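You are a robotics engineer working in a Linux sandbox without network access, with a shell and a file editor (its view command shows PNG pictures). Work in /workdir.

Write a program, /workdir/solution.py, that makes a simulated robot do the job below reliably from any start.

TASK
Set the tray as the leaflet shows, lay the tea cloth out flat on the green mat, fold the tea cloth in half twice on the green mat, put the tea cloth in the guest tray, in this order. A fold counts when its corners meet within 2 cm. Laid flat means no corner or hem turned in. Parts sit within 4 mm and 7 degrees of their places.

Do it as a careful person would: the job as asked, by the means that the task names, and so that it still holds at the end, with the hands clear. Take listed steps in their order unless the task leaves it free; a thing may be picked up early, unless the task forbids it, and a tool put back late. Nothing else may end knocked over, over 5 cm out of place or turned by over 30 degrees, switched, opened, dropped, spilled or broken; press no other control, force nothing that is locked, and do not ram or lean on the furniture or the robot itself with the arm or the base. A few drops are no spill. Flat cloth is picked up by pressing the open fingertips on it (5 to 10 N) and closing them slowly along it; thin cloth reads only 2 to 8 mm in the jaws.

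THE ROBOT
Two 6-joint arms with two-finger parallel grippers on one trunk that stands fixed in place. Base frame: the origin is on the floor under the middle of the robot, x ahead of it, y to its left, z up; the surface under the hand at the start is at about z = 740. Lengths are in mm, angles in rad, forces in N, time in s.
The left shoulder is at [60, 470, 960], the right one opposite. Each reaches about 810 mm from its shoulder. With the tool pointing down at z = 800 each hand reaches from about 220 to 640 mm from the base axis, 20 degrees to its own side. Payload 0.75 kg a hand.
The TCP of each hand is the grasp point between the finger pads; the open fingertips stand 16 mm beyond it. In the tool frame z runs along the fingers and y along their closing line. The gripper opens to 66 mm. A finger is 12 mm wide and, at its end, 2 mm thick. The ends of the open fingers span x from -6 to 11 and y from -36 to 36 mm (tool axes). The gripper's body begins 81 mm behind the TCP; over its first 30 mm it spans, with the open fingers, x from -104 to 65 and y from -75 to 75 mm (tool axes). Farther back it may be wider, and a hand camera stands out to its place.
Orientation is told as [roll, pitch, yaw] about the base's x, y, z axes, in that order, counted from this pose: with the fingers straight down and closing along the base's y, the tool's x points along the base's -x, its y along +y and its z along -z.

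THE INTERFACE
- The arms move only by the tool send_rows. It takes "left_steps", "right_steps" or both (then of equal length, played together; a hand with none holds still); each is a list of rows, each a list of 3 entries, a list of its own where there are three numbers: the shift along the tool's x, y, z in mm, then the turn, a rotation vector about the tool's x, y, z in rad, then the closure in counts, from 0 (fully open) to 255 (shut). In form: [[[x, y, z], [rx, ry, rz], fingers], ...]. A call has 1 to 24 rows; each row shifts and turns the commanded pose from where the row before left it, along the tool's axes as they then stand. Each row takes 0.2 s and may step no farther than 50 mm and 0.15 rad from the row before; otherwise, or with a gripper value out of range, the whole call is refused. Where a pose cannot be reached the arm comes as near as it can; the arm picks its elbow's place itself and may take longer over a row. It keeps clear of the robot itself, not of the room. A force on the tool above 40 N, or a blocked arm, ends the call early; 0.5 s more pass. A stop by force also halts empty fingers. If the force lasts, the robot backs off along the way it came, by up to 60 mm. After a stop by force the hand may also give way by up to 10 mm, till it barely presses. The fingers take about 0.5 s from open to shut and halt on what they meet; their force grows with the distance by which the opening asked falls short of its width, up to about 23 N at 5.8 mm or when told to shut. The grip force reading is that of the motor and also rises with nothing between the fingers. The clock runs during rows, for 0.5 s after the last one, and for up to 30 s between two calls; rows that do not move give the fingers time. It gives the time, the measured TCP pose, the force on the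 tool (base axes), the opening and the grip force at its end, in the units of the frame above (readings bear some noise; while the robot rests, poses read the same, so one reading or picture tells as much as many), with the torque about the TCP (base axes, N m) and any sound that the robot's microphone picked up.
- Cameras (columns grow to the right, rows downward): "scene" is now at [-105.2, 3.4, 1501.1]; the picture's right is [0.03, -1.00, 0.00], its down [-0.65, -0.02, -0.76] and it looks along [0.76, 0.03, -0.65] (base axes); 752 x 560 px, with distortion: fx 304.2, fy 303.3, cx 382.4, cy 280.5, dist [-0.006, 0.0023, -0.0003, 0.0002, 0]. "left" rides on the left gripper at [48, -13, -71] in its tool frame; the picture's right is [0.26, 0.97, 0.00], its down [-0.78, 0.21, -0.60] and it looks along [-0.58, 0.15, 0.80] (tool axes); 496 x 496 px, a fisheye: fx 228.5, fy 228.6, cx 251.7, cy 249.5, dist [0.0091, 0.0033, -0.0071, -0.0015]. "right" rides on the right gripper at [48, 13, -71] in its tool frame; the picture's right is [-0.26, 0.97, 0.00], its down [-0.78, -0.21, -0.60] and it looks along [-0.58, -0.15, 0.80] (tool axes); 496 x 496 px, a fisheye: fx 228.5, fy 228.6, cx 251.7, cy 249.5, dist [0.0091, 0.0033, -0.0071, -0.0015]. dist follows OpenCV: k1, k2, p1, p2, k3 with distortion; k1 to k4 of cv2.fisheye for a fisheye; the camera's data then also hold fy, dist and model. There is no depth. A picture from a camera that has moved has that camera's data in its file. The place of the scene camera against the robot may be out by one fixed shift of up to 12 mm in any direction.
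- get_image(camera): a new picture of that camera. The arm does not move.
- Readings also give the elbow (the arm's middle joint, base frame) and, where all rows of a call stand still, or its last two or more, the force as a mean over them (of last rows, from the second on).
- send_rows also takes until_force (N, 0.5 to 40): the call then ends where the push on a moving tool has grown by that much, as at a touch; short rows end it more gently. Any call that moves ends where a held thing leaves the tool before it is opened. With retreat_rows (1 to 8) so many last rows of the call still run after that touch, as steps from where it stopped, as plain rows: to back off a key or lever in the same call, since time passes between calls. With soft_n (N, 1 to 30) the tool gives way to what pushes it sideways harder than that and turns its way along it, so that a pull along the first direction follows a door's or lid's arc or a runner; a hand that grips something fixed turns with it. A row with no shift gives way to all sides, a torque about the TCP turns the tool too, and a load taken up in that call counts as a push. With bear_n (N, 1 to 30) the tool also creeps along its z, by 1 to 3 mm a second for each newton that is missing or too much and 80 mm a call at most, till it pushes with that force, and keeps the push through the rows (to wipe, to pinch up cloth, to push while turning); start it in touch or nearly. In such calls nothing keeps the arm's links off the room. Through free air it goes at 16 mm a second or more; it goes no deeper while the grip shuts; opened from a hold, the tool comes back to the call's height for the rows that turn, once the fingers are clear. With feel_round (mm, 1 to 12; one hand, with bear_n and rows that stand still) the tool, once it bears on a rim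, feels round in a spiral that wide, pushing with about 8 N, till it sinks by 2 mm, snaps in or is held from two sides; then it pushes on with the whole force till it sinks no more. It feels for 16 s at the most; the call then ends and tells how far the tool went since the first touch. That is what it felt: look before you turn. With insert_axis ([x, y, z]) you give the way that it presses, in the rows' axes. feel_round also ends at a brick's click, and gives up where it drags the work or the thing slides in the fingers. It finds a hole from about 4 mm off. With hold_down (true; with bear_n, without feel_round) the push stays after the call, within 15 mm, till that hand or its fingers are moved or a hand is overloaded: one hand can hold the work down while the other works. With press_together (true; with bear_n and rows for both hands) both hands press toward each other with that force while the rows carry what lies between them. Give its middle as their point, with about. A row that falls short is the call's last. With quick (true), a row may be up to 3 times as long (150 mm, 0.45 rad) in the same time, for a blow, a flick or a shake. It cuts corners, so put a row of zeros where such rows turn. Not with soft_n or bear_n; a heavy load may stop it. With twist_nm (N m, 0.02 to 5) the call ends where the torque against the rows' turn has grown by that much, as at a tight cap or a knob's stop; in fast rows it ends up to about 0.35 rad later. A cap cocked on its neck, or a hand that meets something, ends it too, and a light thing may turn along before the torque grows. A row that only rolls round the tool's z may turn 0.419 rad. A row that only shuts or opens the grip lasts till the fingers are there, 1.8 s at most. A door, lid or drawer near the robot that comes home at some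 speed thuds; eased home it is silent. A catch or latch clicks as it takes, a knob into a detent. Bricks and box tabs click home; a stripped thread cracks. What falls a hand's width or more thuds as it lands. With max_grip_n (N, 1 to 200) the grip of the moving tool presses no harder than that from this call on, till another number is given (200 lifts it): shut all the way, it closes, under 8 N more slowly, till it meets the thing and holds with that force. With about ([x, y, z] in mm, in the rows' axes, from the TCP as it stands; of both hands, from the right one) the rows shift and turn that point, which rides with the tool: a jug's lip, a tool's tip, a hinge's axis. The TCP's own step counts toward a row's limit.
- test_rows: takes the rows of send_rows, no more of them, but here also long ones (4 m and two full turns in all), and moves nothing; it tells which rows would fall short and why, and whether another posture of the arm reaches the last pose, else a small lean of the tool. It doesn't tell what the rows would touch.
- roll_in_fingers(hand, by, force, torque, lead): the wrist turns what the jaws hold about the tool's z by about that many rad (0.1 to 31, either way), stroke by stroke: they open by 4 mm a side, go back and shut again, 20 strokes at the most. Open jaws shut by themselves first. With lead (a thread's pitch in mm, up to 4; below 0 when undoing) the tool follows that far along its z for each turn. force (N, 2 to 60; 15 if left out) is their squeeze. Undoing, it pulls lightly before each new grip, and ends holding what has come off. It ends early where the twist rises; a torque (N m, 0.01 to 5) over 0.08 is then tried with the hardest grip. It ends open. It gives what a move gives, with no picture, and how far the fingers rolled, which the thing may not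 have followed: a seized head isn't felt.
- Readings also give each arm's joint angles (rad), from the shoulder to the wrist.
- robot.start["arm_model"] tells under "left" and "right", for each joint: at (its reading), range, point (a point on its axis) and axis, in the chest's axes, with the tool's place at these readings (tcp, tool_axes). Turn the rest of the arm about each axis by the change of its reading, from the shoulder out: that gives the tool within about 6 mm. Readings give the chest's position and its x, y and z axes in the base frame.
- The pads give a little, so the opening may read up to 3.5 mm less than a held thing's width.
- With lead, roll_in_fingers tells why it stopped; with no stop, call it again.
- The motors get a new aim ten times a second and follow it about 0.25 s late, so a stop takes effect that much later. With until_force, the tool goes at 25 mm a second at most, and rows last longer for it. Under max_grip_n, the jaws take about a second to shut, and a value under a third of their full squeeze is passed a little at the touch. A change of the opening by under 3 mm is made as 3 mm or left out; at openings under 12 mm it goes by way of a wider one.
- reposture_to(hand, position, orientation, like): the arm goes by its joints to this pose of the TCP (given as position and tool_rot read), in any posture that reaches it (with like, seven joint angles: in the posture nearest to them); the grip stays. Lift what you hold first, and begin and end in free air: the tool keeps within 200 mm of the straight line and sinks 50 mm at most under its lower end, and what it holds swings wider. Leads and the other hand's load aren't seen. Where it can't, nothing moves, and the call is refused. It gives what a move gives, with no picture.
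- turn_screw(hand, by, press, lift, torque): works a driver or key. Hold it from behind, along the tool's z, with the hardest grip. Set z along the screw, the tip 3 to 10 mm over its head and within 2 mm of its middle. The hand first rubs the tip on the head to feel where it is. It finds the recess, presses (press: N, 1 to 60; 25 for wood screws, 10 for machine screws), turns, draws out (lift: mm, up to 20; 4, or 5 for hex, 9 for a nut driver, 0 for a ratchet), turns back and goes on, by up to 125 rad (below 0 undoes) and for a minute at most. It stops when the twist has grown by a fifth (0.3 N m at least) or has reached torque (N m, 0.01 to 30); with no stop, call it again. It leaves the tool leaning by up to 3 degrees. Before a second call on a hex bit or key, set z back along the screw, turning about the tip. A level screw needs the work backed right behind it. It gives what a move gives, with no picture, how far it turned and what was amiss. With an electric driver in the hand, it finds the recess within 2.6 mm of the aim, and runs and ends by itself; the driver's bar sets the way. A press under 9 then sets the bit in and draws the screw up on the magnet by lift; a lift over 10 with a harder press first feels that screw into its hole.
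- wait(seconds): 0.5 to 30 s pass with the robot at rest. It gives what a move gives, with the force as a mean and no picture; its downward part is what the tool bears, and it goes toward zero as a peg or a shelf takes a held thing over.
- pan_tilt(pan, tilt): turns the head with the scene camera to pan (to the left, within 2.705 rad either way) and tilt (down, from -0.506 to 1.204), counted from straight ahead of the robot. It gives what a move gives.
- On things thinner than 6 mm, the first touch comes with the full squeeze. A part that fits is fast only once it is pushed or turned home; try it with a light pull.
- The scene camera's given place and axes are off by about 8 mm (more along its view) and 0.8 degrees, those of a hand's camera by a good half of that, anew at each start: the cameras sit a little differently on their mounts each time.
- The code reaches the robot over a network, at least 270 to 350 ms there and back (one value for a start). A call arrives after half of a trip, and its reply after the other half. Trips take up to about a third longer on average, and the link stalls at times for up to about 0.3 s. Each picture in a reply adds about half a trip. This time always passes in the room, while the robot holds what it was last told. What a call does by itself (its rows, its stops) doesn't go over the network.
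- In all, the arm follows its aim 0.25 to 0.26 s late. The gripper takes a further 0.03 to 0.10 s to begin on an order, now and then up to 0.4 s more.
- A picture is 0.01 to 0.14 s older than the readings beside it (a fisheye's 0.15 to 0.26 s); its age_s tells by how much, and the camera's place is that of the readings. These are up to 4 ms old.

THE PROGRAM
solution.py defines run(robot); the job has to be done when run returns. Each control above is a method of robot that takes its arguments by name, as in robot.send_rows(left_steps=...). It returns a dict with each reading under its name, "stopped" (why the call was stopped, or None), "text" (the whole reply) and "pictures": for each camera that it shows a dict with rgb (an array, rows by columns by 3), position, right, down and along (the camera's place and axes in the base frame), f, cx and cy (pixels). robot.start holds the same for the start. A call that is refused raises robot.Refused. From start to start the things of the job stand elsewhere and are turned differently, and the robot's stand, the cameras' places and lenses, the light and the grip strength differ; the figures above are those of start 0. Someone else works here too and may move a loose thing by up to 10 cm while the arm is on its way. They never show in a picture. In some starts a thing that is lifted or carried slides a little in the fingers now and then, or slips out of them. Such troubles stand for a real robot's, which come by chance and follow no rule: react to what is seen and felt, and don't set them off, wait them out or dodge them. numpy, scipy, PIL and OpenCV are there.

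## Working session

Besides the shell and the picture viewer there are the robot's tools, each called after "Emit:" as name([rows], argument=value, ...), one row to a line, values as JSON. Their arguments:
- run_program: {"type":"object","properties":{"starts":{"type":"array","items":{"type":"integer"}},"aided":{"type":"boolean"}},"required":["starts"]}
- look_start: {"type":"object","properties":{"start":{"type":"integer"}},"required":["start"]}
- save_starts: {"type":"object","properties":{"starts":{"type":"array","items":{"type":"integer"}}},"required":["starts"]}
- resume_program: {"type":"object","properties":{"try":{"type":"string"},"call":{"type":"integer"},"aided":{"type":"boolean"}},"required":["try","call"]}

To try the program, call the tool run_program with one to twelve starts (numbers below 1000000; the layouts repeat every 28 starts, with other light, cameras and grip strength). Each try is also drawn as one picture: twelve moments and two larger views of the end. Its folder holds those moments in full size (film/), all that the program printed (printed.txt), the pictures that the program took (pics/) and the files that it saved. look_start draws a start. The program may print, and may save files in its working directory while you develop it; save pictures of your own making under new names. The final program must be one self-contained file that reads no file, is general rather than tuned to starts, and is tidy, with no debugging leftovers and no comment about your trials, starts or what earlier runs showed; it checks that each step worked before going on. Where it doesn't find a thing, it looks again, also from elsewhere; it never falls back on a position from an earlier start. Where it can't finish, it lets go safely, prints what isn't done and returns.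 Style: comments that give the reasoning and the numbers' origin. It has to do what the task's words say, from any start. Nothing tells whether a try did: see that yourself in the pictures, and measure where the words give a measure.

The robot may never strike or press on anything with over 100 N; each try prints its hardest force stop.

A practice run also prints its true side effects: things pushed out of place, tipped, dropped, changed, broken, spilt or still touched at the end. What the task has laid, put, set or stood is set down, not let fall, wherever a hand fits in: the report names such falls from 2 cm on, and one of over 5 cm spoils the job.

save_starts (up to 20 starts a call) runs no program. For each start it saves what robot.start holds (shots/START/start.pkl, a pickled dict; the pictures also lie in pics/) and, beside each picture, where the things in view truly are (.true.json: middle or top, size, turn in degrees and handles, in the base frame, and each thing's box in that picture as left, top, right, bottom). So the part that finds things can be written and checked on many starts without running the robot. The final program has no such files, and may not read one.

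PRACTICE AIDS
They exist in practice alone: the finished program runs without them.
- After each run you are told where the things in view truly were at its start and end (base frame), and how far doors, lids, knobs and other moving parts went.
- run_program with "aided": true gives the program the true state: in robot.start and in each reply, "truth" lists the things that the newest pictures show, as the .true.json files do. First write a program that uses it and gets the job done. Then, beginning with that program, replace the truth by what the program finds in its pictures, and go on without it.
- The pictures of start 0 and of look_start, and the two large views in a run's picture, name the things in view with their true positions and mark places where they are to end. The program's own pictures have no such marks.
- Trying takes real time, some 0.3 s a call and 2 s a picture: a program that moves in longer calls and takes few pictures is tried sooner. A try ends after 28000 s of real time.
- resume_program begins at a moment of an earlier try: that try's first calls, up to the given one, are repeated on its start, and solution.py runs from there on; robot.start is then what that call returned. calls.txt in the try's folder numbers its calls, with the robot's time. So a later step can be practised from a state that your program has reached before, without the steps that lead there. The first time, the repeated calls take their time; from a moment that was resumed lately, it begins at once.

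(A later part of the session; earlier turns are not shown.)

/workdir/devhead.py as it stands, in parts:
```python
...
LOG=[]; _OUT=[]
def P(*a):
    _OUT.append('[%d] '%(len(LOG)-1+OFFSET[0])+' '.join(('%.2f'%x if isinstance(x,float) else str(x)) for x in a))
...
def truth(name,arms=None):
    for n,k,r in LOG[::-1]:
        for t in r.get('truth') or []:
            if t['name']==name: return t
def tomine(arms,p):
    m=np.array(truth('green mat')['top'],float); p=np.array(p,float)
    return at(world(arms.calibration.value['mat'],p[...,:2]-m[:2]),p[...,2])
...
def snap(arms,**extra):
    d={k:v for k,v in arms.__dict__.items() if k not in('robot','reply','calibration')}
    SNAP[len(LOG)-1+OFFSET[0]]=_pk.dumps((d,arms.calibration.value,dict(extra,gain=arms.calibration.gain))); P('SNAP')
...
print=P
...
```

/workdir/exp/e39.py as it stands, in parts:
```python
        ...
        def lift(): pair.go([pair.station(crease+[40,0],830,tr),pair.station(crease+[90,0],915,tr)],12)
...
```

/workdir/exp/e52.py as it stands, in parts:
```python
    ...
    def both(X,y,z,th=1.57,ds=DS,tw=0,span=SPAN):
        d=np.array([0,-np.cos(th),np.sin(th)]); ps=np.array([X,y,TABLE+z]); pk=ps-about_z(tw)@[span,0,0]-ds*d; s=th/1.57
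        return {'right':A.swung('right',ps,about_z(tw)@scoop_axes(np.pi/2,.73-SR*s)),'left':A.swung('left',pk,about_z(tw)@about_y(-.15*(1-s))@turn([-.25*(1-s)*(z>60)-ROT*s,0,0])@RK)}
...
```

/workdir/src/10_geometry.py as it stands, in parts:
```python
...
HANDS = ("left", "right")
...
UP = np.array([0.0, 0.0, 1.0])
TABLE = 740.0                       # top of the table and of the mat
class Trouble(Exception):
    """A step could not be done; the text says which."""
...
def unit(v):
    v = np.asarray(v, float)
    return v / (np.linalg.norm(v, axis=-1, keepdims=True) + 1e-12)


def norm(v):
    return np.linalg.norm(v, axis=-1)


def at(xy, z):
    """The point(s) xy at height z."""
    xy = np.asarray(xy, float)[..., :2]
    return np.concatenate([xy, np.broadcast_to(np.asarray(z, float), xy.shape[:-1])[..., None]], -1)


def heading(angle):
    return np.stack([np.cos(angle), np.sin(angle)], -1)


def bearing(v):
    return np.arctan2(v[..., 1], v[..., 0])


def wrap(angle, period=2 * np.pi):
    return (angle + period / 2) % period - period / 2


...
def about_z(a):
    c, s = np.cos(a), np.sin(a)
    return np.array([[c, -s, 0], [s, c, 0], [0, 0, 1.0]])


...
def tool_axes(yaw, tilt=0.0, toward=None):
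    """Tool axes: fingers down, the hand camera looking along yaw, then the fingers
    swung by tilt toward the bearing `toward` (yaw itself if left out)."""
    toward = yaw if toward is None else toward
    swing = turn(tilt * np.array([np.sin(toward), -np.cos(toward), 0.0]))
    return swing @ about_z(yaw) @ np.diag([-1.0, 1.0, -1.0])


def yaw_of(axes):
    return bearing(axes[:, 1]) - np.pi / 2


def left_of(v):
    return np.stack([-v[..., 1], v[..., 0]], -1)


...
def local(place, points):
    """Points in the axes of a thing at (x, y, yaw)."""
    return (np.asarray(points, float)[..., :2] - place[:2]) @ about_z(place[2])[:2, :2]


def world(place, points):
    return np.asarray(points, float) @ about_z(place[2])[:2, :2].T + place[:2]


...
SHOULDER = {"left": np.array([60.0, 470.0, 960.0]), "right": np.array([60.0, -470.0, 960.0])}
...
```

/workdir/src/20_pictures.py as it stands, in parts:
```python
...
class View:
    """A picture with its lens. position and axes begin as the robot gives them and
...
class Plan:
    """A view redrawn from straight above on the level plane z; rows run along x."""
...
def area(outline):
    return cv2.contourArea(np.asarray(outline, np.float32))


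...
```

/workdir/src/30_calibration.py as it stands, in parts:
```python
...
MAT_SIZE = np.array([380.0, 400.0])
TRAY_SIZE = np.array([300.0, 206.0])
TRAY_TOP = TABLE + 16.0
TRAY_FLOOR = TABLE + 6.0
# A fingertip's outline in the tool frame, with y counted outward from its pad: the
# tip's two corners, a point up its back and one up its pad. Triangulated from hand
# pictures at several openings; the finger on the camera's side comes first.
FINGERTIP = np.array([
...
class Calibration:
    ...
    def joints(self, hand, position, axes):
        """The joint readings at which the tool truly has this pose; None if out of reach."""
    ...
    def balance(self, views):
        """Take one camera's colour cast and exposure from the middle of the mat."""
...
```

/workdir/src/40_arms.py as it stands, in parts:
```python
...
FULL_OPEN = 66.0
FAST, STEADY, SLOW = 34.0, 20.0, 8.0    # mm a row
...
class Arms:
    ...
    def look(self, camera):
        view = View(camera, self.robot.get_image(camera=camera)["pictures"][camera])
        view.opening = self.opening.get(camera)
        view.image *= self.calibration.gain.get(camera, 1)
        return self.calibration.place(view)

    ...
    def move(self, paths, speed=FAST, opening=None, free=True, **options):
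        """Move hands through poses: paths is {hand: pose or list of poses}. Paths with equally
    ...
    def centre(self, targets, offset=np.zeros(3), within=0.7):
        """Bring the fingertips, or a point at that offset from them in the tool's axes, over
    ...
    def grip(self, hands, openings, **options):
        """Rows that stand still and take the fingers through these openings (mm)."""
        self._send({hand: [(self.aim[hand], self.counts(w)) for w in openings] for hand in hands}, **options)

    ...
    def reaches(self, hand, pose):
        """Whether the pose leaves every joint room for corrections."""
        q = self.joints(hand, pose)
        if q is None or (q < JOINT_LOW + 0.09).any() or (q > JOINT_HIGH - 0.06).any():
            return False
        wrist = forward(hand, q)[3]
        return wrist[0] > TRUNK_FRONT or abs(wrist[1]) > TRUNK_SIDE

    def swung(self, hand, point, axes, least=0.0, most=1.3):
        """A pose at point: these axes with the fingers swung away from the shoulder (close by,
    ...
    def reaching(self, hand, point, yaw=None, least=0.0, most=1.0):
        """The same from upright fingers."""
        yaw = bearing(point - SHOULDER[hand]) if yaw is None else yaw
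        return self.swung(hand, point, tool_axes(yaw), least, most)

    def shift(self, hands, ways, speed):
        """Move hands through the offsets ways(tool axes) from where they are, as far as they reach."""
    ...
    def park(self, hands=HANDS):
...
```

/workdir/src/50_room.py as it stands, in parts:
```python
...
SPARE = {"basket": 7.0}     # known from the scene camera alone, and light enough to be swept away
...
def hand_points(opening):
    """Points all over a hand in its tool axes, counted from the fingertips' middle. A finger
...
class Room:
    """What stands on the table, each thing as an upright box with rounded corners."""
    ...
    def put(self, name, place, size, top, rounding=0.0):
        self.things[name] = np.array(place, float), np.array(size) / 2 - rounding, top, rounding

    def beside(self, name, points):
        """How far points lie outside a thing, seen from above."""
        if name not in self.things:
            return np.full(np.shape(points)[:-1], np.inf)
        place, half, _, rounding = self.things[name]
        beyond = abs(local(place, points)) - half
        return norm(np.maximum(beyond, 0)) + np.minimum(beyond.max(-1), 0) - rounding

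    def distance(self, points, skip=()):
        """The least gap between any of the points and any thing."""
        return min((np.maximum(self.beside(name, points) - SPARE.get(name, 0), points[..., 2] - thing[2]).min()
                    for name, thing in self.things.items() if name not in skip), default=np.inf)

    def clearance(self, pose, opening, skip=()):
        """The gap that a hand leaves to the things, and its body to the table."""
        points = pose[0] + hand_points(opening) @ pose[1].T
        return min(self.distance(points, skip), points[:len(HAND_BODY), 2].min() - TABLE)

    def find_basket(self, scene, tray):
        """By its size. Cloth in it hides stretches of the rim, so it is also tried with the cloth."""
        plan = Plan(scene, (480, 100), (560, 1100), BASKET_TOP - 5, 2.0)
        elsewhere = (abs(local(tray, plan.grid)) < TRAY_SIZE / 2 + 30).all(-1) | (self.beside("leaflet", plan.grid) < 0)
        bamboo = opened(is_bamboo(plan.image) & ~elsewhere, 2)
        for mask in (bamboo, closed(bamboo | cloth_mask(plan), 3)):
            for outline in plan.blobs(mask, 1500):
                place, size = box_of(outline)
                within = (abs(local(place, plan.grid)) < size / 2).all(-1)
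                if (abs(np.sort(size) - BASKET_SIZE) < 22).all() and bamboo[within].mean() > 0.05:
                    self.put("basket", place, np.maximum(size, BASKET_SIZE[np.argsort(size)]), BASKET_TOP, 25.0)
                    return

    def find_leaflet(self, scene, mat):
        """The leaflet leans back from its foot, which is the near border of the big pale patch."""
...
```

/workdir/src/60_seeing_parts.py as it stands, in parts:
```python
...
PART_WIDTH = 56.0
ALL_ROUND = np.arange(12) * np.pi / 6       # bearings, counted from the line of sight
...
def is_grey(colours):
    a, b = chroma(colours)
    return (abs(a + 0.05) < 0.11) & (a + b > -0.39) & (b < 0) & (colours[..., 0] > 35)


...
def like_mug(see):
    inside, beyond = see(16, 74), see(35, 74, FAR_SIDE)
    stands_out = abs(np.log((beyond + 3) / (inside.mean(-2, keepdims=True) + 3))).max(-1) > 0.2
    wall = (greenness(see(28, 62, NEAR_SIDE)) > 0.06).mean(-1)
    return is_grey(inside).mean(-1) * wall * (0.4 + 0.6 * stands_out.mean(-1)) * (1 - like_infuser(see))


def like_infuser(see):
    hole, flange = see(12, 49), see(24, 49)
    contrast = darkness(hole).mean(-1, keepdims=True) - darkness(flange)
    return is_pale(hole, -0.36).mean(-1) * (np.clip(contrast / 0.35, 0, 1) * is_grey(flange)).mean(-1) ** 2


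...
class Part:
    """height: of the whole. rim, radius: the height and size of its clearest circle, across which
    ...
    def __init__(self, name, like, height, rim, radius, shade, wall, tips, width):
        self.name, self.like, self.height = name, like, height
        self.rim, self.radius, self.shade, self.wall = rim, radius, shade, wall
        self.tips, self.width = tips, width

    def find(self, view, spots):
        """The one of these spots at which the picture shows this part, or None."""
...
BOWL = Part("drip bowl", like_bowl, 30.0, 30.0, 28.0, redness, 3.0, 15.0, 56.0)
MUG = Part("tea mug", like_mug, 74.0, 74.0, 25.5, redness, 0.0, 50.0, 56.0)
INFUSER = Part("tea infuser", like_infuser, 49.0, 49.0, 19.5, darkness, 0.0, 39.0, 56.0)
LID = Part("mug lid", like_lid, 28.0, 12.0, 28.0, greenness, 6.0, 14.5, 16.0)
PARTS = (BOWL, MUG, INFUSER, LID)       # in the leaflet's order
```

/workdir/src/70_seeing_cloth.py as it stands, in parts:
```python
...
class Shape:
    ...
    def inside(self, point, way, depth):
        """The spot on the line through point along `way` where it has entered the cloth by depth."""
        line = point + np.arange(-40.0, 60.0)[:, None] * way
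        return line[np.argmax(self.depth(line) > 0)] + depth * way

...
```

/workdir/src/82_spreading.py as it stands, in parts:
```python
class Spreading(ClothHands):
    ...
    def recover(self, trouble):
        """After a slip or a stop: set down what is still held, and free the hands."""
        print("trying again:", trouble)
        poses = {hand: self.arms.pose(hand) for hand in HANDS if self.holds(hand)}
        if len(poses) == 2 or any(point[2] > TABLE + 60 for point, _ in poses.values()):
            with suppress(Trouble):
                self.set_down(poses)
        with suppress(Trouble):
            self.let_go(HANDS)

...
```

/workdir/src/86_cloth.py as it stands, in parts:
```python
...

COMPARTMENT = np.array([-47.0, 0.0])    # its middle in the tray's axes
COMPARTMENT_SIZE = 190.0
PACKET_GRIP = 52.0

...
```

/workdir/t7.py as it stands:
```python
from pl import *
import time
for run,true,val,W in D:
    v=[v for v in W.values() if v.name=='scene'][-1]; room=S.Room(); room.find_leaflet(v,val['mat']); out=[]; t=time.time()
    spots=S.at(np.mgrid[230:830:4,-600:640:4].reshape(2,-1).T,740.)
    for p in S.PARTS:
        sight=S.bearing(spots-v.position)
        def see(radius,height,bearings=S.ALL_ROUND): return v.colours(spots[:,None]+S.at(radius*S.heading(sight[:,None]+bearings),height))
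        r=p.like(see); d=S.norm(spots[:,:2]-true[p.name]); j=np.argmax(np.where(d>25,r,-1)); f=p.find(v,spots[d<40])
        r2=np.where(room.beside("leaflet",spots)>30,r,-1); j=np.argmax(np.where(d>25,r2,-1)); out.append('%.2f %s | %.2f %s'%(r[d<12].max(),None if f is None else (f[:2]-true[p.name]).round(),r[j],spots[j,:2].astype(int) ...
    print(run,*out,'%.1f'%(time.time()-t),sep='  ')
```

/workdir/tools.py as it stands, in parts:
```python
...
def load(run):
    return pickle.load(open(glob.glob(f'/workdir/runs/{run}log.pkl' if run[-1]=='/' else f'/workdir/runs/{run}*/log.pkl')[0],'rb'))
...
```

```bash
cd /workdir; python3 - <<'EOF'
p='src/60_seeing_parts.py'; s=open(p).read()
s=s.replace("return is_grey(inside).mean(-1) * wall * (0.4 + 0.6 * stands_out.mean(-1)) * (1 - like_infuser(see))","shaded = is_grey(inside) & (inside[..., 1] < 105)       # the leaflet is as grey, but lighter\n    return shaded.mean(-1) * wall * stands_out.mean(-1) * (1 - like_infuser(see))")
open(p,'w').write(s)
p='src/50_room.py'; s=open(p).read()
s=s.replace('''    def find_basket''','''    def lift(self, points, skip=()):
        """How far points have to rise to pass 10 mm over all that lies within 12 mm of them."""
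        return max(np.where(self.beside(name, points) < 12 + SPARE.get(name, 0), thing[2] + 10 - points[:, 2], 0).max()
                   for name, thing in self.things.items() if name not in skip)

    def find_basket''')
open(p,'w').write(s)
EOF
cat > src/65_setting.py <<'EOF'


# -------------------------------------------------------- setting the tray
# The parts stand on the left and the tray on the right, and neither hand reaches both. So the
# left hand sets each part on the mat, and the right hand takes it from there.

# In the tray's axes, as the hand cameras show them. Each leaves its part 1.3 mm of play.
RECESS = {BOWL: np.array([100.0, 48.5]), MUG: np.array([100.0, -48.5])}
RECESS_DEPTH = 6.0
# What a part goes into, and how deep.
RESTS_IN = {INFUSER: (MUG, 40.0), LID: (INFUSER, 6.0)}
TWISTS = (0.0, 0.3, -0.3, 0.6, -0.6, 0.9, -0.9, 1.25, -1.25, 1.6, -1.6)
NUDGES = np.concatenate([np.zeros((1, 2)), 2.0 * heading(np.arange(6) * np.pi / 3),
                         3.7 * heading(np.arange(10) * np.pi / 5)])


class Setting:

    def __init__(self, arms, room):
        self.arms, self.room = arms, room
        self.mat, self.tray = arms.calibration.value["mat"], arms.calibration.value["tray"]
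        self.spots = {}         # where each part was last seen
        self.done = []          # the parts that sit in their places
        self.in_vain = []       # spots that looked like a part from afar only

    # ---- finding them

    def note(self, part, spot):
        self.spots[part] = spot
        self.room.put(part.name, at(spot, 0.0), (PART_WIDTH + 2,) * 2, spot[2] + part.height, PART_WIDTH / 2)

    def forget(self, part):
        self.spots.pop(part, None)
        self.room.things.pop(part.name, None)

    def look_round(self, view, centre, size):
        """Note the loose parts that a picture shows in that area. Returns them."""
        spots = Plan(view, centre, size, TABLE, 4.0).grid.reshape(-1, 2)
        spots = spots[self.room.beside("leaflet", spots) > 20]
        for spot in self.in_vain + [self.spots[part] for part in self.done]:
            spots = spots[norm(spots - spot[:2]) > 25]
        floor = np.where(local(self.tray, spots)[:, 0] > COMPARTMENT[0] + COMPARTMENT_SIZE / 2, TRAY_TOP, TRAY_FLOOR)
        spots = at(spots, np.where(self.room.beside("tray", spots) < 0, floor, TABLE))
        found = {part: part.find(view, spots) for part in PARTS if part not in self.done}
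        found = {part: spot for part, spot in found.items() if spot is not None}
        for part, spot in found.items():
            self.note(part, spot)
        return found

    def survey(self, wanted):
        self.arms.park()
        scene = self.arms.look("scene")
        self.room.find_leaflet(scene, self.mat)
        self.room.find_basket(scene, self.tray)
        if wanted in self.look_round(scene, (530, 0), (620, 1300)):
            return
        # Something may hide it from the head, so the hands look from above.
        for hand, x, y in (("left", 450, 250), ("left", 480, 450), ("left", 420, 50), ("right", 420, -120), ("right", 480, -380)):
            pose = self.arms.reaching(hand, np.array([x, y, 920.0]), 0.0, 0.3)
            if pose and self.room.clearance(pose, FULL_OPEN) > 20:
                self.arms.move({hand: pose}, opening=FULL_OPEN)
                self.arms.grip([hand], [FULL_OPEN])
                found = self.look_round(self.arms.look(hand), (x + 80, y), (500, 400))
                self.arms.park([hand])
                if wanted in found:
                    return
        self.forget(wanted)
        raise Trouble("the %s was not found standing upright" % wanted.name)

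    # ---- planning

    def holding(self, hand, part, spot, tilt, margin, skip=()):
        """A pose in which the hand holds a part at that spot, or None. The tilt is about the
        closing line, so the pads stay parallel to the part's wall."""
        for twist in TWISTS:
            axes = tool_axes(bearing(spot - SHOULDER[hand]) + twist, tilt)
            pose = spot + (part.tips + 8) * UP + 8 * axes[:, 2], axes
            if self.arms.reaches(hand, pose) and self.arms.joints(hand, (pose[0] + 45 * UP, axes)) is not None \
                    and self.room.clearance(pose, part.span, [part.name, *skip]) > margin:
                return pose
        return None

    def plan(self, hand, part, goal, skip=()):
        """The poses at which to take a part and to set it at goal, equally tilted; or None."""
        for margin in (12, 6, 2):
            for tilt in np.arange(0, 0.9, 0.04):
                there = self.holding(hand, part, goal, tilt, margin, skip)
                here = there and self.holding(hand, part, self.spots[part], tilt, margin, ["tray"])
                if here:
                    return here, there
        return None

    def relay_spot(self, part):
        """A free spot on the mat that both hands reach, as far to the left as the right one does upright."""
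        spots = at(np.mgrid[340:500:20, -200:40:20].reshape(2, -1).T, TABLE)
        for spot in sorted(spots, key=lambda spot: norm(spot[:2] - [400, -30])):
            if (abs(local(self.mat, spot)) < MAT_SIZE / 2 - 30).all() and self.room.distance(spot, [part.name]) > 75:
                return spot
        raise Trouble("there is no room on the mat for the %s" % part.name)

    def route(self, hand, part, start, end):
        """Poses between two that keep a held part as low as the things on the way allow:
        if it slips, it lands on its foot."""
        foot = (self.spots[part] + at(PART_WIDTH / 2 * heading(ALL_ROUND), 0.0) - start[0]) @ start[1]
        points = np.concatenate([hand_points(part.width), foot])
        line = (end[0] - start[0])[:2]
        routes = []
        for share, aside in [(0.5, 0)] + [(s, a) for s in (0.15, 0.4, 0.7) for a in (-150, -100, -50, 50, 100, 150)]:
            corners = np.array([start[0][:2], start[0][:2] + share * line + aside * left_of(unit(line)), end[0][:2]])
            run = np.r_[0, np.cumsum(norm(np.diff(corners, axis=0)))]
            steps = np.linspace(0, run[-1], 2 + int(run[-1] / 22))
            poses = [(at([np.interp(step, run, c) for c in corners.T], start[0][2] + 10),
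                      about_z(step / (run[-1] + 1e-9) * wrap(yaw_of(end[1]) - yaw_of(start[1]))) @ start[1]) for step in steps]
            lifts = np.array([self.room.lift(point + points @ axes.T, [part.name]) for point, axes in poses])
            lifts = np.max([lifts, np.r_[lifts[1:], 0], np.r_[0, lifts[:-1]]], 0)
            path = [self.arms.swung(hand, point + lift * UP, axes, most=0.25) for (point, axes), lift in zip(poses, lifts)]
            if all(path):
                routes.append((run[-1] + lifts.sum() / 2 + 2 * lifts.max(), path))
        if not routes:
            raise Trouble("there is no way for the %s" % part.name)
        return min(routes, key=lambda route: route[0])[1]

    # ---- moving them

    def hover(self, hand, part, pose):
        """Look at a part from just above the pose that would hold it."""
        arms, (point, axes) = self.arms, pose
        top = self.spots[part][2] + part.height
        poses = [arms.swung(hand, at(point, z), axes) for z in (max(top + 30, 880.0), top + 30)]
        arms.move({hand: [pose for pose in poses[int(norm((arms.pose(hand)[0] - point)[:2]) < 20):] if pose]}, opening=FULL_OPEN)
        arms.grip([hand], [FULL_OPEN])
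        return arms.look(hand)

    def take(self, hand, part, goal, skip=()):
        """Grip a part so that it can be set at goal. Returns the pose for that."""
        arms = self.arms
        for _ in range(3):
            poses = self.plan(hand, part, goal, skip)
            if poses is None:
                raise Trouble("the %s is out of reach" % part.name)
            believed = self.spots[part]
            view = self.hover(hand, part, poses[0])
            spot = part.measure(view, believed)
            if spot is not None and norm((spot - believed)[:2]) < 14:
                break
            # It may have been moved meanwhile.
            if part not in self.look_round(view, believed, (300, 300)):
                raise Trouble("the %s is not where it was" % part.name)
        else:
            self.in_vain.append(believed)
            raise Trouble("the %s's rim is not to be seen" % part.name)
        self.note(part, spot)
        point, axes = poses[0][0] + spot - believed, poses[0][1]
        # First a little way only: a fingertip that meets the rim then presses lightly.
        over = spot[2] + part.height
        arms.move({hand: (at(point, over + 5), axes)}, 14, opening=part.span)
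        arms.centre({hand: point})
        arms.move({hand: (at(point, max(over - 6, point[2])), axes)}, SLOW)
        if arms.pose(hand)[0][2] > over - 1.5:
            raise Trouble("a finger has met the %s's rim" % part.name)
        if over - 7 > point[2]:
            arms.move({hand: (point, axes)}, SLOW)
        arms.grip([hand], [part.width + 2, 0])
        self.check_grip(hand, part)
        return poses[1]

    def check_grip(self, hand, part):
        if not -5 < self.arms.opening[hand] - part.width < 3:
            raise Trouble("the %s is not in the %s hand" % (part.name, hand))

    def carry(self, hand, part, end):
        """Bring a part just gripped over the pose `end`. Returns its spot in the tool's axes."""
        point, axes = start = self.arms.pose(hand)
        held = (self.spots[part] - point) @ axes * [1, 0, 1]    # the jaws have centred it
        path = self.route(hand, part, start, end)
        self.arms.move({hand: path[0]}, SLOW)
        self.check_grip(hand, part)
        self.arms.move({hand: path[1:]}, STEADY)
        self.check_grip(hand, part)
        return held

    def release(self, hand, part, spot):
        """Open, and rise till the hand camera has the part in view."""
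        self.arms.grip([hand], [part.span])
        self.note(part, spot)
        point, axes = self.arms.pose(hand)
        self.arms.shift([hand], lambda axes: [(spot[2] + part.height + rise - point[2]) * UP for rise in (5, 30)], 12)

    def relay(self, part):
        spot = self.relay_spot(part)
        _, axes = end = self.take("left", part, spot)
        held = self.carry("left", part, end)
        self.arms.move({"left": (spot - axes @ held - 1.5 * UP, axes)}, 5, free=False)
        self.release("left", part, spot)

    def seat_of(self, part):
        """The spot at which a part belongs, how deep it sinks in there, and the things under it."""
        if part in RECESS:
            return at(world(self.tray, RECESS[part]), TRAY_TOP - RECESS_DEPTH), RECESS_DEPTH, ["tray"]
        below, depth = RESTS_IN[part]
        return self.spots[below] + (below.height - depth) * UP, depth, ["tray", MUG.name, INFUSER.name]

    def seat(self, part):
        arms, hand = self.arms, "right"
        goal, depth, below = self.seat_of(part)
        _, axes = end = self.take(hand, part, goal, below)
        held = self.carry(hand, part, end)
        held = self.in_hand(hand, part, held)

        def lower(xy, height, **options):
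            """Take the part's underside to that height over its seat. Returns how far it stays above that."""
            arms.move({hand: (at(xy, goal[2] + height) - axes @ held, axes)}, 4, **options)
            point, turned = arms.pose(hand)
            return (point + turned @ held)[2] - goal[2] - height

        for nudge in NUDGES[:TRIES]:
            xy = goal[:2] + nudge
            if nudge.any():
                lower(xy, depth + 8)
            lower(xy, depth + 3)
            arms.centre({hand: xy}, held, 0.4)
            if lower(xy, depth - 6.5, free=False) < 3.2:
                break
        else:
            raise Trouble("the %s would not go into its place" % part.name)
        if depth > 8:
            lower(xy, 0.5, free=False)
        self.release(hand, part, goal)
        arms.grip([hand], [FULL_OPEN])
        return part.measure(arms.look(hand), goal)

    def in_hand(self, hand, part, held):
        """The part may have slid in the fingers."""
        self.arms.grip([hand], [0])
        point, axes = self.arms.pose(hand)
        self.seen = part.measure(self.arms.look(hand), point + axes @ held, 3.0)
        return held

    def recover(self, trouble):
        print("trying again:", trouble)
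        for hand in HANDS:
            if self.arms.closure[hand] == 255 and self.arms.opening[hand] > 8:
                raise trouble
            with suppress(Trouble):
                self.arms.grip([hand], [FULL_OPEN])
                if self.arms.pose(hand)[0][2] < 860:
                    self.arms.shift([hand], lambda axes: [60 * UP], 12)

    def set_tray(self):
        for part in PARTS:
            for _ in range(8):
                try:
                    self.survey(part)
                    goal, _, below = self.seat_of(part)
                    if not self.plan("right", part, goal, below):
                        # If others stand in its way, the nearest of them goes to the mat first.
                        loose = sorted((p for p in self.spots if p not in self.done),
                                       key=lambda p: norm(self.spots[p] - self.spots[part]))
                        self.relay(next((p for p in loose if self.plan("left", p, self.relay_spot(p))), part))
                        continue
                    spot = self.seat(part)
                    if spot is not None and norm(spot - goal) < 3.5:
                        self.note(part, spot)
                        self.done.append(part)
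                        break
                except Trouble as trouble:
                    self.recover(trouble)
            else:
                raise Trouble("the %s is not in its place" % part.name)


TRIES = 17
EOF
python3 - <<'EOF'
p='/workdir/src/60_seeing_parts.py'; s=open(p).read()
s=s.replace("        self.tips, self.width = tips, width\n","        self.tips, self.width, self.span = tips, width, min(width + 24, FULL_OPEN)\n")
open(p,'w').write(s)
p='/workdir/src/86_cloth.py'; s=open(p).read()
s=s.replace("""COMPARTMENT = np.array([-47.0, 0.0])    # its middle in the tray's axes
COMPARTMENT_SIZE = 190.0
""","")
open(p,'w').write(s)
p='/workdir/src/30_calibration.py'; s=open(p).read()
s=s.replace("TRAY_FLOOR = TABLE + 6.0\n","""TRAY_FLOOR = TABLE + 6.0
COMPARTMENT = np.array([-47.0, 0.0])    # the middle of the cloth's place, in the tray's axes
COMPARTMENT_SIZE = 190.0
""")
open(p,'w').write(s)
EOF
cat t12.py | head -30
cat >> exp/common2.py <<'EOF'
def tp(A,name):
    t=truth(name); c=tomine(A,t['centre']); c[2]=t['foot_top_z'][0]; return c,t['tilt'],t['foot_top_z'][1]
def ptraced(name):
    def f(self,*a,**k):
        P('>',name,'t',int(self.arms.reply['time']),*[x.name if isinstance(x,Part) else x for x in a if isinstance(x,(str,Part,Trouble))])
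        if self.arms.reply['time']>globals().get('LIMIT',1e9): raise TimeoutError
        return getattr(Setting,name)(self,*a,**k)
    return f
_measure=Part.measure
def measure(part,view,spot,*a):
    r=_measure(part,view,spot,*a); LOG[-1][1]['survey']=part.name; LOG[-1][1]['guess']=spot; c,tilt,top=tp(ARMS[0],part.name)
    P('measure',part.name,'true',c,'tilt',tilt,'top',top,'guess',spot-c,'seen',None if r is None else r-c,part.inliers); return r
Part.measure=measure; ARMS=[]
class DevS(Setting):
    def survey(J,part):
        Setting.survey(J,part); P('survey',{p.name:((s-tp(J.arms,p.name)[0]).round().tolist(),tp(J.arms,p.name)[1]) for p,s in J.spots.items()}); snap(J.arms,things=J.room.things,spots={p.name:s for p,s in J.spots.items()},done=[p.name for p in J.done])
    def check_grip(J,hand,part):
        A=J.arms; A.look(hand); p,R=A.pose(hand); c,tilt,top=tp(A,part.name); P('grip',hand,A.opening[hand],'tilt %.2f'%np.arccos(-R[2,2]),'in hand',(c-p)@R,'part',c,tilt); Setting.check_grip(J,hand,part)
    def release(J,hand,part,spot):
        A=J.arms; A.look(hand); c,tilt,top=tp(A,part.name); P('release',hand,'F',A.force[hand],'off',c-spot,tilt,top); Setting.release(J,hand,part,spot)
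for n in ('recover','relay','seat','take','carry'): setattr(DevS,n,ptraced(n))
def setting(A,extra={}):
    ARMS[:]=[A]; room=Room(); room.put('tray',A.calibration.value['tray'],TRAY_SIZE,TRAY_TOP); room.things.update(extra.get('things',{})); J=DevS(A,room); byname={p.name:p for p in PARTS}
    J.spots={byname[n]:s for n,s in extra.get('spots',{}).items()}; J.done=[byname[n] for n in extra.get('done',[])]; return J
def layout(robot):
    c=[t for t in robot.start['truth'] if t['name']=='bamboo basket']
    return min(BASKETS,key=lambda k:norm(np.array(BASKETS[k])-c[0]['centre'][:2])) if c else 7
BASKETS={0:(418,321),1:(386,236),2:(368,294),3:(369,230),4:(385,255),5:(374,207),6:(383,272),8:(382,160),9:(378,328),10:(401,279),11:(394,220),12:(373,202),13:(379,234),14:(394,307),15:(348,253),16:(390,286),17:(387,272),18:(399,380),19:(368,185),20:(394,311),21:(380,235),22:(363,362),23:(356,79),24:(383,172),25:(348,158),26:(367,235),27:(422,222)}
EOF
python3 -W ignore t7.py 2>&1 | head -11 | cut -c1-100
```

```text
import sys,json,time; import dev
S=dev.ns(); globals().update({k:v for k,v in S.__dict__.items() if k[:2]!='__'}); np.set_printoptions(precision=2,suppress=True,linewidth=200)
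def layout(s):
    T={}
    for c in ['scene','left','right']:
        for t in json.load(open(f'shots/{s}/pics/000_{c}.true.json'))['things']: T.setdefault(t['name'],t)
    mat=np.r_[T['green mat']['top'][:2],0.]; tray=mat+[-5,-330,0]
    A=Arms.__new__(Arms); A.calibration=Calibration(mat,tray); room=Room(); room.put('tray',tray,TRAY_SIZE,TRAY_TOP)
    b=T.get('bamboo basket',{'centre':[437,230,0],'yaw':-90}); room.put('basket',np.r_[b['centre'][:2],np.radians(b['yaw']+90)],BASKET_SIZE,BASKET_TOP,25.)
    room.put('mug',np.r_[tray[:2]+[103,-50],0],(60,60),860.,30.); room.put('bowl',np.r_[tray[:2]+[103,50],0],(60,60),780.,30.)
    return A,Cloth(A,room),T
083_start1/  1.00 [-1.  1.] | 0.42 [ 478 -468]  1.00 [3. 3.] | 0.33 [418 216]  1.00 [-1.  1.] | 0.37
083_start2/  1.00 [1. 1.] | 0.42 [ 506 -192]  1.00 [3. 0.] | 0.40 [542 152]  1.00 [ 2. -2.] | 0.30 [
083_start8/  0.92 [-5.  1.] | 0.42 [ 474 -468]  1.00 [-2. -1.] | 0.36 [610 192]  1.00 [-5. -1.] | 0.
083_start9/  1.00 [-3. -0.] | 0.42 [ 546 -352]  1.00 [-4.  0.] | 0.33 [330 356]  1.00 [-4. -1.] | 0.
083_start14/  0.92 [-2.  0.] | 0.42 [ 542 -344]  1.00 [ 1. -1.] | 0.33 [414 320]  1.00 [-2.  0.] | 0
083_start16/  0.92 [-2.  1.] | 0.33 [602 356]  1.00 [-1. -1.] | 0.35 [410 196]  1.00 [-1.  1.] | 0.3
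083_start17/  0.83 [0. 1.] | 0.42 [ 554 -396]  1.00 [1. 1.] | 0.42 [338 336]  1.00 [-1.  0.] | 0.38 
083_start18/  0.92 [-5.  2.] | 0.25 [ 474 -268]  1.00 [0. 0.] | 0.41 [370 400]  1.00 [-5. -2.] | 0.3
083_start21/  1.00 [-2.  1.] | 0.42 [ 546 -448]  1.00 [1. 2.] | 0.33 [318 300]  1.00 [-3. -1.] | 0.4
083_start22/  0.92 [-1.  2.] | 0.42 [ 550 -344]  1.00 [1. 2.] | 0.33 [294 416]  1.00 [-1.  0.] | 0.4
083_start26/  0.92 [1. 3.] | 0.33 [ 554 -440]  1.00 [1. 0.] | 0.41 [358 232]  1.00 [2. 1.] | 0.35 [7
```

```bash
cd /workdir; cat > t13.py <<'EOF'
from t12 import *
import pickle
for s in map(int,sys.argv[1:]) if sys.argv[1:] else range(28):
    A,_,T=layout(s); room=_.room; del room.things['mug'],room.things['bowl']; J=Setting(A,room); out=[]; t=time.time()
    st=pickle.load(open(f'shots/{s}/start.pkl','rb')); v=View('scene',st['pictures']['scene']); A.calibration.balance([v]); room.find_leaflet(v,J.mat)
    for p in PARTS: J.note(p,at(T[p.name]['centre'],740.))
    for p in PARTS:
        try:
            spot=J.relay_spot(p); a=J.plan('left',p,spot)
            if not a: out.append('NO LEFT'); continue
            r=J.route('left',p,*a); h=max(q[0][2] for q in r)-a[0][0][2]; J.note(p,spot); goal,d,below=J.seat_of(p); b=J.plan('right',p,goal,below)
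            if not b: out.append('NO RIGHT'); continue
            r2=J.route('right',p,*b); tw=lambda h,q:wrap(yaw_of(q[1])-bearing(q[0]-SHOULDER[h]))
            out.append('%.2f %4.1f h%2d n%2d/%.2f %4.1f h%3d'%(np.arccos(-a[0][1][2,2]),tw('left',a[0]),h,len(r),np.arccos(-b[0][1][2,2]),tw('right',b[1]),max(q[0][2] for q in r2)-b[0][0][2])); J.note(p,goal); J.done.append(p)
        except Trouble as e: out.append(str(e))
    print(s,spot[:2],room.things.get('leaflet',[None])[0],*out,'%.1f'%(time.time()-t),sep=' | ',flush=True)
EOF
timeout 570 python3 t13.py 2>&1
```

```text
0 | [400. -40.] | [ 802.63 -136.01   -0.29] | 0.16  0.0 h40 n27/0.00  0.3 h 26 | 0.12  0.0 h10 n17/0.44  0.3 h 26 | 0.60  0.0 h10 n25/0.44  0.3 h 94 | 0.16  0.0 h10 n22/0.44  0.3 h103 | 3.2
1 | [400. -40.] | [799.75  80.53  -0.21] | 0.16  0.0 h10 n12/0.00  0.0 h 26 | 0.60  0.0 h10 n23/0.00  0.0 h 26 | 0.12  0.0 h10 n22/0.00  0.0 h 94 | 0.28  0.0 h10 n26/0.00  0.0 h103 | 3.0
2 | [400. -40.] | [700.58 175.25   0.41] | 0.16  0.6 h40 n23/0.00  0.0 h 26 | 0.12  0.0 h40 n28/0.00  0.0 h 26 | 0.60 -0.3 h40 n26/0.00  0.0 h 94 | 0.16  0.0 h40 n26/0.00  0.0 h103 | 2.7
3 | [400. -40.] | [859.66  19.67   0.04] | 0.16  0.0 h40 n23/0.00  0.0 h 26 | 0.56  0.0 h10 n17/0.00  0.0 h 26 | 0.12  0.0 h10 n12/0.00  0.0 h 94 | 0.16  0.0 h10 n19/0.00  0.0 h103 | 2.6
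4 | [400. -40.] | [806.13 -13.13   0.02] | 0.52  0.0 h10 n16/0.00  0.0 h 26 | 0.12  0.0 h10 n19/0.00  0.0 h 26 | 0.12  0.0 h10 n27/0.00  0.0 h 94 | 0.40  0.0 h10 n21/0.00  0.0 h103 | 2.6
5 | [400. -40.] | [869.  86.  -0.] | 0.16  0.0 h10 n15/0.00  0.0 h 26 | 0.48  0.0 h10 n20/0.00  0.0 h 26 | 0.24  0.0 h10 n22/0.00  0.0 h 94 | 0.16  0.0 h40 n27/0.00  0.0 h103 | 2.7
6 | [400. -40.] | [823.02 164.28   0.06] | 0.16  0.0 h40 n23/0.00  0.0 h 26 | 0.20  0.0 h40 n27/0.00  0.0 h 26 | 0.12 -0.6 h10 n19/0.00  0.0 h 94 | 0.16  0.0 h10 n16/0.00  0.0 h103 | 2.5
7 | [400. -40.] | [931.4   82.73   0.07] | 0.24  0.0 h10 n14/0.00  0.0 h 26 | 0.16  0.0 h40 n23/0.00  0.0 h 26 | 0.52  0.0 h10 n19/0.00  0.0 h 94 | 0.16  0.0 h40 n17/0.00  0.0 h103 | 2.7
8 | [400. -40.] | [801.6   -3.45   0.33] | 0.24  0.0 h40 n25/0.00  0.0 h 26 | 0.28  0.0 h40 n17/0.00  0.0 h 26 | 0.52  0.0 h10 n23/0.00  0.0 h 94 | 0.16  0.0 h40 n24/0.00  0.0 h103 | 2.7
9 | [400. -40.] | [854.11 179.02  -0.13] | 0.16  0.0 h10 n21/0.00  0.0 h 26 | 0.44  0.3 h10 n20/0.00  0.0 h 26 | 0.12  0.0 h10 n23/0.00  0.0 h 94 | 0.16  0.0 h10 n28/0.00  0.0 h103 | 2.6
10 | [400. -40.] | [804.95 191.61   0.06] | 0.16  0.0 h40 n26/0.00  0.0 h 26 | 0.16  0.0 h10 n14/0.00  0.0 h 26 | 0.12  0.0 h10 n23/0.00  0.0 h 94 | 0.72  0.0 h10 n28/0.00  0.0 h103 | 2.7
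11 | [400. -40.] | [691.05  -6.44  -0.06] | 0.72 -0.6 h59 n27/0.00  0.0 h 26 | 0.40 -0.3 h59 n23/0.00  0.0 h 26 | 0.12  0.3 h40 n20/0.00  0.0 h 94 | 0.16  0.0 h40 n20/0.00  0.0 h103 | 3.0
12 | [400. -40.] | [816.7   94.21   0.73] | 0.16  0.0 h10 n13/0.00  0.0 h 26 | 0.24  0.0 h10 n18/0.00  0.0 h 26 | 0.12  0.0 h10 n24/0.00  0.0 h 94 | 0.16  0.0 h10 n16/0.00  0.0 h103 | 2.9
13 | [400. -40.] | [847.99 103.5   -0.16] | 0.16 -0.3 h40 n17/0.00  0.0 h 26 | 0.12  0.0 h10 n14/0.00  0.0 h 26 | 0.44  0.0 h10 n21/0.00  0.0 h 94 | 0.16  0.0 h10 n21/0.00  0.0 h103 | 3.1
14 | [400. -40.] | [846.52 125.18   0.99] | 0.16  0.0 h10 n23/0.00  0.0 h 26 | 0.12  0.0 h10 n16/0.00  0.0 h 26 | 0.56  0.0 h10 n22/0.00  0.0 h 94 | 0.16  0.0 h10 n20/0.00  0.0 h103 | 2.9
15 | [400. -40.] | [781.14 -90.35   0.03] | 0.16  0.0 h40 n21/0.00  0.0 h 26 | 0.16  0.0 h59 n14/0.00  0.0 h 26 | 0.12  0.0 h10 n 7/0.00  0.0 h 94 | 0.16  0.0 h10 n21/0.00  0.0 h103 | 2.6
16 | [400. -40.] | [768.17 -73.1   -0.36] | 0.16  0.0 h10 n23/0.72 -0.6 h 26 | 0.12  0.0 h10 n19/0.36 -0.3 h 26 | 0.64  0.0 h10 n27/0.36 -0.3 h102 | 0.24  0.0 h10 n29/0.36 -0.3 h127 | 4.2
17 | [400. -40.] | [ 863.34 -428.81   -0.8 ] | 0.16  0.0 h40 n26/0.00  0.0 h 26 | 0.24  0.0 h10 n21/0.00  0.0 h 26 | 0.12  0.0 h10 n18/0.00  0.0 h 94 | 0.32  0.0 h10 n25/0.00  0.0 h103 | 4.9
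18 | [400. -40.] | [ 779.27 -352.75   -0.82] | 0.16  0.0 h10 n24/0.00  0.0 h 26 | 0.48  0.0 h10 n29/0.20  0.3 h 26 | 0.64  0.0 h10 n25/0.20  0.3 h 94 | 0.16  0.0 h10 n29/0.20  0.3 h103 | 4.0
19 | [400. -40.] | [800.79  10.91  -0.02] | 0.20  0.0 h10 n14/0.00  0.0 h 26 | 0.12  0.0 h10 n22/0.00  0.0 h 26 | 0.60  0.0 h10 n24/0.00  0.0 h 94 | 0.16  0.0 h10 n19/0.00  0.0 h103 | 4.2
20 | [400. -40.] | [850.65  58.    -0.03] | 0.16  0.0 h10 n14/0.00  0.0 h 26 | 0.12  0.0 h10 n22/0.00  0.0 h 26 | 0.44  0.0 h10 n18/0.00  0.0 h 94 | 0.16  0.0 h10 n24/0.00  0.0 h103 | 5.0
21 | [400. -40.] | [762.38 114.9    0.18] | 0.16  0.3 h40 n21/0.00  0.0 h 26 | 0.12  0.0 h40 n24/0.00  0.0 h 26 | 0.32  0.0 h40 n26/0.00  0.0 h 94 | 0.16  0.0 h40 n22/0.00  0.0 h103 | 4.1
22 | [400. -40.] | [ 839.94 -419.66   -1.  ] | 0.16  0.0 h10 n18/0.00  0.0 h 26 | 0.56  0.0 h10 n24/0.00  0.0 h 26 | 0.12  0.0 h10 n26/0.00  0.0 h 94 | 0.16  0.0 h10 n22/0.00  0.0 h103 | 2.9
23 | [ 420. -100.] | [ 712.12 -234.79    0.02] | 0.48  0.0 h10 n13/0.00 -0.6 h 26 | 0.44  0.0 h40 n19/0.00  0.0 h 26 | 0.48  0.6 h40 n23/0.00  0.0 h 94 | 0.72  0.0 h10 n15/0.00  0.0 h103 | 3.1
24 | [400. -40.] | [786.56  66.36   0.09] | 0.48  0.0 h40 n32/0.00  0.0 h 26 | 0.12  0.0 h10 n15/0.00  0.0 h 26 | 0.28  0.0 h40 n21/0.00  0.0 h 94 | 0.16  0.0 h10 n20/0.00  0.0 h103 | 6.0
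25 | [400. -40.] | [784.39 -53.78  -0.13] | 0.16  0.0 h40 n16/0.00  0.0 h 26 | 0.12  0.0 h10 n12/0.00  0.0 h 26 | 0.32  0.0 h10 n17/0.00  0.0 h 94 | 0.16  0.0 h10 n26/0.00  0.0 h103 | 5.3
26 | [400. -40.] | [873.78  63.97  -0.04] | 0.16  0.0 h38 n30/0.00  0.0 h 26 | 0.12  0.0 h10 n16/0.00  0.0 h 26 | 0.12  0.0 h10 n21/0.00  0.0 h 94 | 0.52  0.0 h10 n23/0.00  0.0 h103 | 3.7
27 | [400. -40.] | [837.63 104.34   0.88] | 0.16  0.0 h10 n19/0.00  0.0 h 26 | 0.40  0.0 h10 n16/0.00  0.0 h 26 | 0.36  0.0 h10 n25/0.00  0.0 h 94 | 0.16  0.0 h10 n24/0.00  0.0 h103 | 3.6
```

```bash
cd /workdir; for s in 21 26 22; do echo == $s; grep -a -A22 "> second_fold" runs/083_start$s/out.txt | grep -av SNAP | cut -c1-260 | head -16; done; cat pv.py
```

```text
== 21
[219] > second_fold
[225] press ('l', 'x -4.5 y 0.9 z 3.2 roll 0.2 tilt 46 F 5 up -2')
[235] picked tips [[360, -143, 840], [417, -152, 747]] w [3.6, 1.9] C [[475, 111, 741], [435, -153, 750], [400, -142, 747], [474, 103, 744]] [268, 256, 8, 37] 846.00
[235] tilt 0.80 in hand [[-18.0, 1.0, -3.0], [17.0, 7.0, 7.0]]
[242] foot goal [477.8 -97.4  -0. ] seen [ 421.4 -127.2   -0.2] -0.19 true [[420, -131, 743], [455, 65, 885], [321, 104, 812], [378, -124, 741]] [199, 235, 43, 139]
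[246] corners seen [[420.0, -126.0], [418.0, -126.0]] true [[421, -126, 743], [424, -57, 845], [308, 20, 794], [378, -121, 741]] [69, 157, 43, 140]
[255] SURVEY second_fold t 646 area 0.25 box 164 152 0.28 776.00 [[424, -124, 741], [419, -120, 743], [315, -10, 750], [381, -119, 741]] [6, 127, 43, 151, 158, 38]
[255] packet [347.8 -40.5  -0.1] (array([164.6, 152.9]), 1.0116338169018602)
[255] strip None None
[255] > into_tray
[260] press ('r', 'x 4.6 y 1.1 z 5.0 roll 0.3 tilt 11 F 9 up -2')
[261] STOP stopped in row 8 (right hand): the held thing left the tool; the commanded pose is now the measured one
[264] pinched [3.1]
[273] SURVEY into_tray t 692 area 0.27 box 163 173 0.27 785.00 [[514, -331, 760], [513, -341, 760], [503, -366, 759], [501, -366, 747]] [10, 2, 37, 27, 37, 28]
[273] packet [ 437.4 -412.6    1.4] (array([163.1, 173.4]), 1.062358406151769)
[273] strip None None
== 26
[186] > second_fold
[192] press ('l', 'x -4.9 y 1.4 z 3.9 roll 0.2 tilt 48 F 2 up -2')
[202] picked tips [[363, -146, 842], [423, -157, 748]] w [2.1, 1.7] C [[430, -174, 766], [465, 97, 742], [463, 104, 741], [435, -187, 741]] [273, 292, 14, 7] 846.00
[202] tilt 0.84 in hand [[-7.0, 0.0, -25.0], [-12.0, -26.0, -15.0]]
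[209] foot goal [ 480.2 -102.1   -0. ] seen [ 419.7 -100.    -0.1] -0.13 true [[446, 49, 902], [414, -100, 752], [317, -142, 741], [239, 25, 773]] [152, 184, 208, 105]
[212] corners seen [[420.0, -77.0], [419.0, -78.0]] true [[405, -47, 862], [418, -77, 752], [331, -136, 741], [231, 5, 738]] [33, 173, 182, 105]
[221] SURVEY second_fold t 535 area 0.28 box 190 204 0.31 783.00 [[398, -97, 741], [418, -80, 752], [338, -142, 741], [227, 10, 734]] [26, 188, 202, 101, 75, 211]
[221] packet None (array([190.7, 204.1]), 1.1376630608709584)
[221] strip None None
[223] SURVEY second_fold t 536 area 0.28 box 190 204 0.31 783.00 [[398, -97, 741], [418, -80, 752], [338, -142, 741], [227, 10, 734]] [26, 188, 202, 101, 75, 211]
[223] > hang_and_lay True False {'left': [226.0, 11.0], 'right': [427.0, -72.0]}
[233] pinched [2.1, 2.3]
[236] STOP stopped in row 6 (left hand): the force on the tool changed by as much as was asked; the commanded pose now li
[248] SURVEY hang_and_lay t 601 area 0.66 box 279 266 0.68 782.00 [[298, -166, 741], [521, -150, 741], [533, 16, 741], [376, 95, 741]] [224, 176, 272, 166, 297, 285]
[248] > hang_and_lay True True {'left': [376.0, 94.0], 'right': [299.0, -166.0]}
[257] pinched [2.3, 2.5]
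== 22
[191] > second_fold
[197] press ('l', 'x -1.8 y -1.1 z 2.7 roll 0.1 tilt 23 F 6 up -2')
[200] press ('l', 'x -2.3 y 1.3 z 2.7 roll 0.2 tilt 28 F 5 up -2')
[209] press ('l', 'x -5.6 y 1.0 z 2.8 roll 0.7 tilt 28 F 4 up -5')
[217] press ('l', 'x -7.3 y 3.1 z 2.8 roll 1.0 tilt 32 F 2 up -16')
[224] press ('l', 'x -3.3 y 0.5 z 2.9 roll 0.1 tilt 28 F 5 up -2')
[234] picked tips [[358, -109, 840], [434, -117, 747]] w [2.0, 2.9] C [[470, 148, 743], [468, -123, 755], [448, -143, 772], [450, 137, 755]] [271, 280, 23, 28] 842.00
[234] tilt 0.48 in hand [[-34.0, 1.0, -10.0], [-14.0, -2.0, -36.0]]
[241] > recover the strip's free end does not lie flat
[241] trying again: the strip's free end does not lie flat
[245] SURVEY recover t 619 area 0.34 box 161 239 0.36 770.00 [[418, -119, 741], [503, 45, 741], [490, 32, 742], [454, -64, 741]] [185, 103, 66, 18, 167, 120]
[245] strip None None
[247] SURVEY recover t 621 area 0.34 box 161 240 0.36 770.00 [[418, -119, 741], [503, 45, 741], [490, 32, 742], [454, -64, 741]] [185, 103, 66, 18, 167, 120]
[247] > hang_and_lay True False {'left': [338.0, 75.0], 'right': [444.0, -133.0]}
[252] > recover a corner of the tea cloth is not where it was
[252] trying again: a corner of the tea cloth is not where it was
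"pv.py run:i,j,k ...: pictures at these calls (scene zoomed on the cloth)"
import sys; from tools import *
ims=[]; N=int(sys.argv[1])
for spec in sys.argv[2:]:
    run,idx=spec.split(':'); L=load(run+'/'); m=None; o=int(open(f'runs/{run}/out.txt').read()[1:].split(']')[0]) if 'RESUME' in open(f'runs/{run}/out.txt').read() else 0
    want=set()
    for x in idx.split(','):
        a,b=(x.split('-')*2)[:2]; want|=set(range(int(a),int(b)+1))
    for i,(n,k,r) in enumerate(L):
        for t in r.get('truth') or []:
            if t['name']=='tea cloth': m=t['centre']
        if i+o in want and n=='get_image':
            c=r['pictures'][k['camera']]; im=lookat(c,m,span=480,n=N) if k['camera']=='scene' else cv2.resize(c['rgb'],(N,N),interpolation=cv2.INTER_AREA)
            im=(255*(im/255.)**.7).astype(np.uint8).copy(); cv2.putText(im,'%s %d %s'%(run[9:],i+o,k['camera'][0]),(3,14),0,.5,(255,255,0),1); ims.append(im)
sheet(ims,min(len(ims),1920//N),'a')
```

```bash
cd /workdir; python3 pv.py 380 083_start21:219-235 083_start26:186-202 083_start22:191-194,226-234 082_start22:150-166 2>&1
```

```text
(no output)
```

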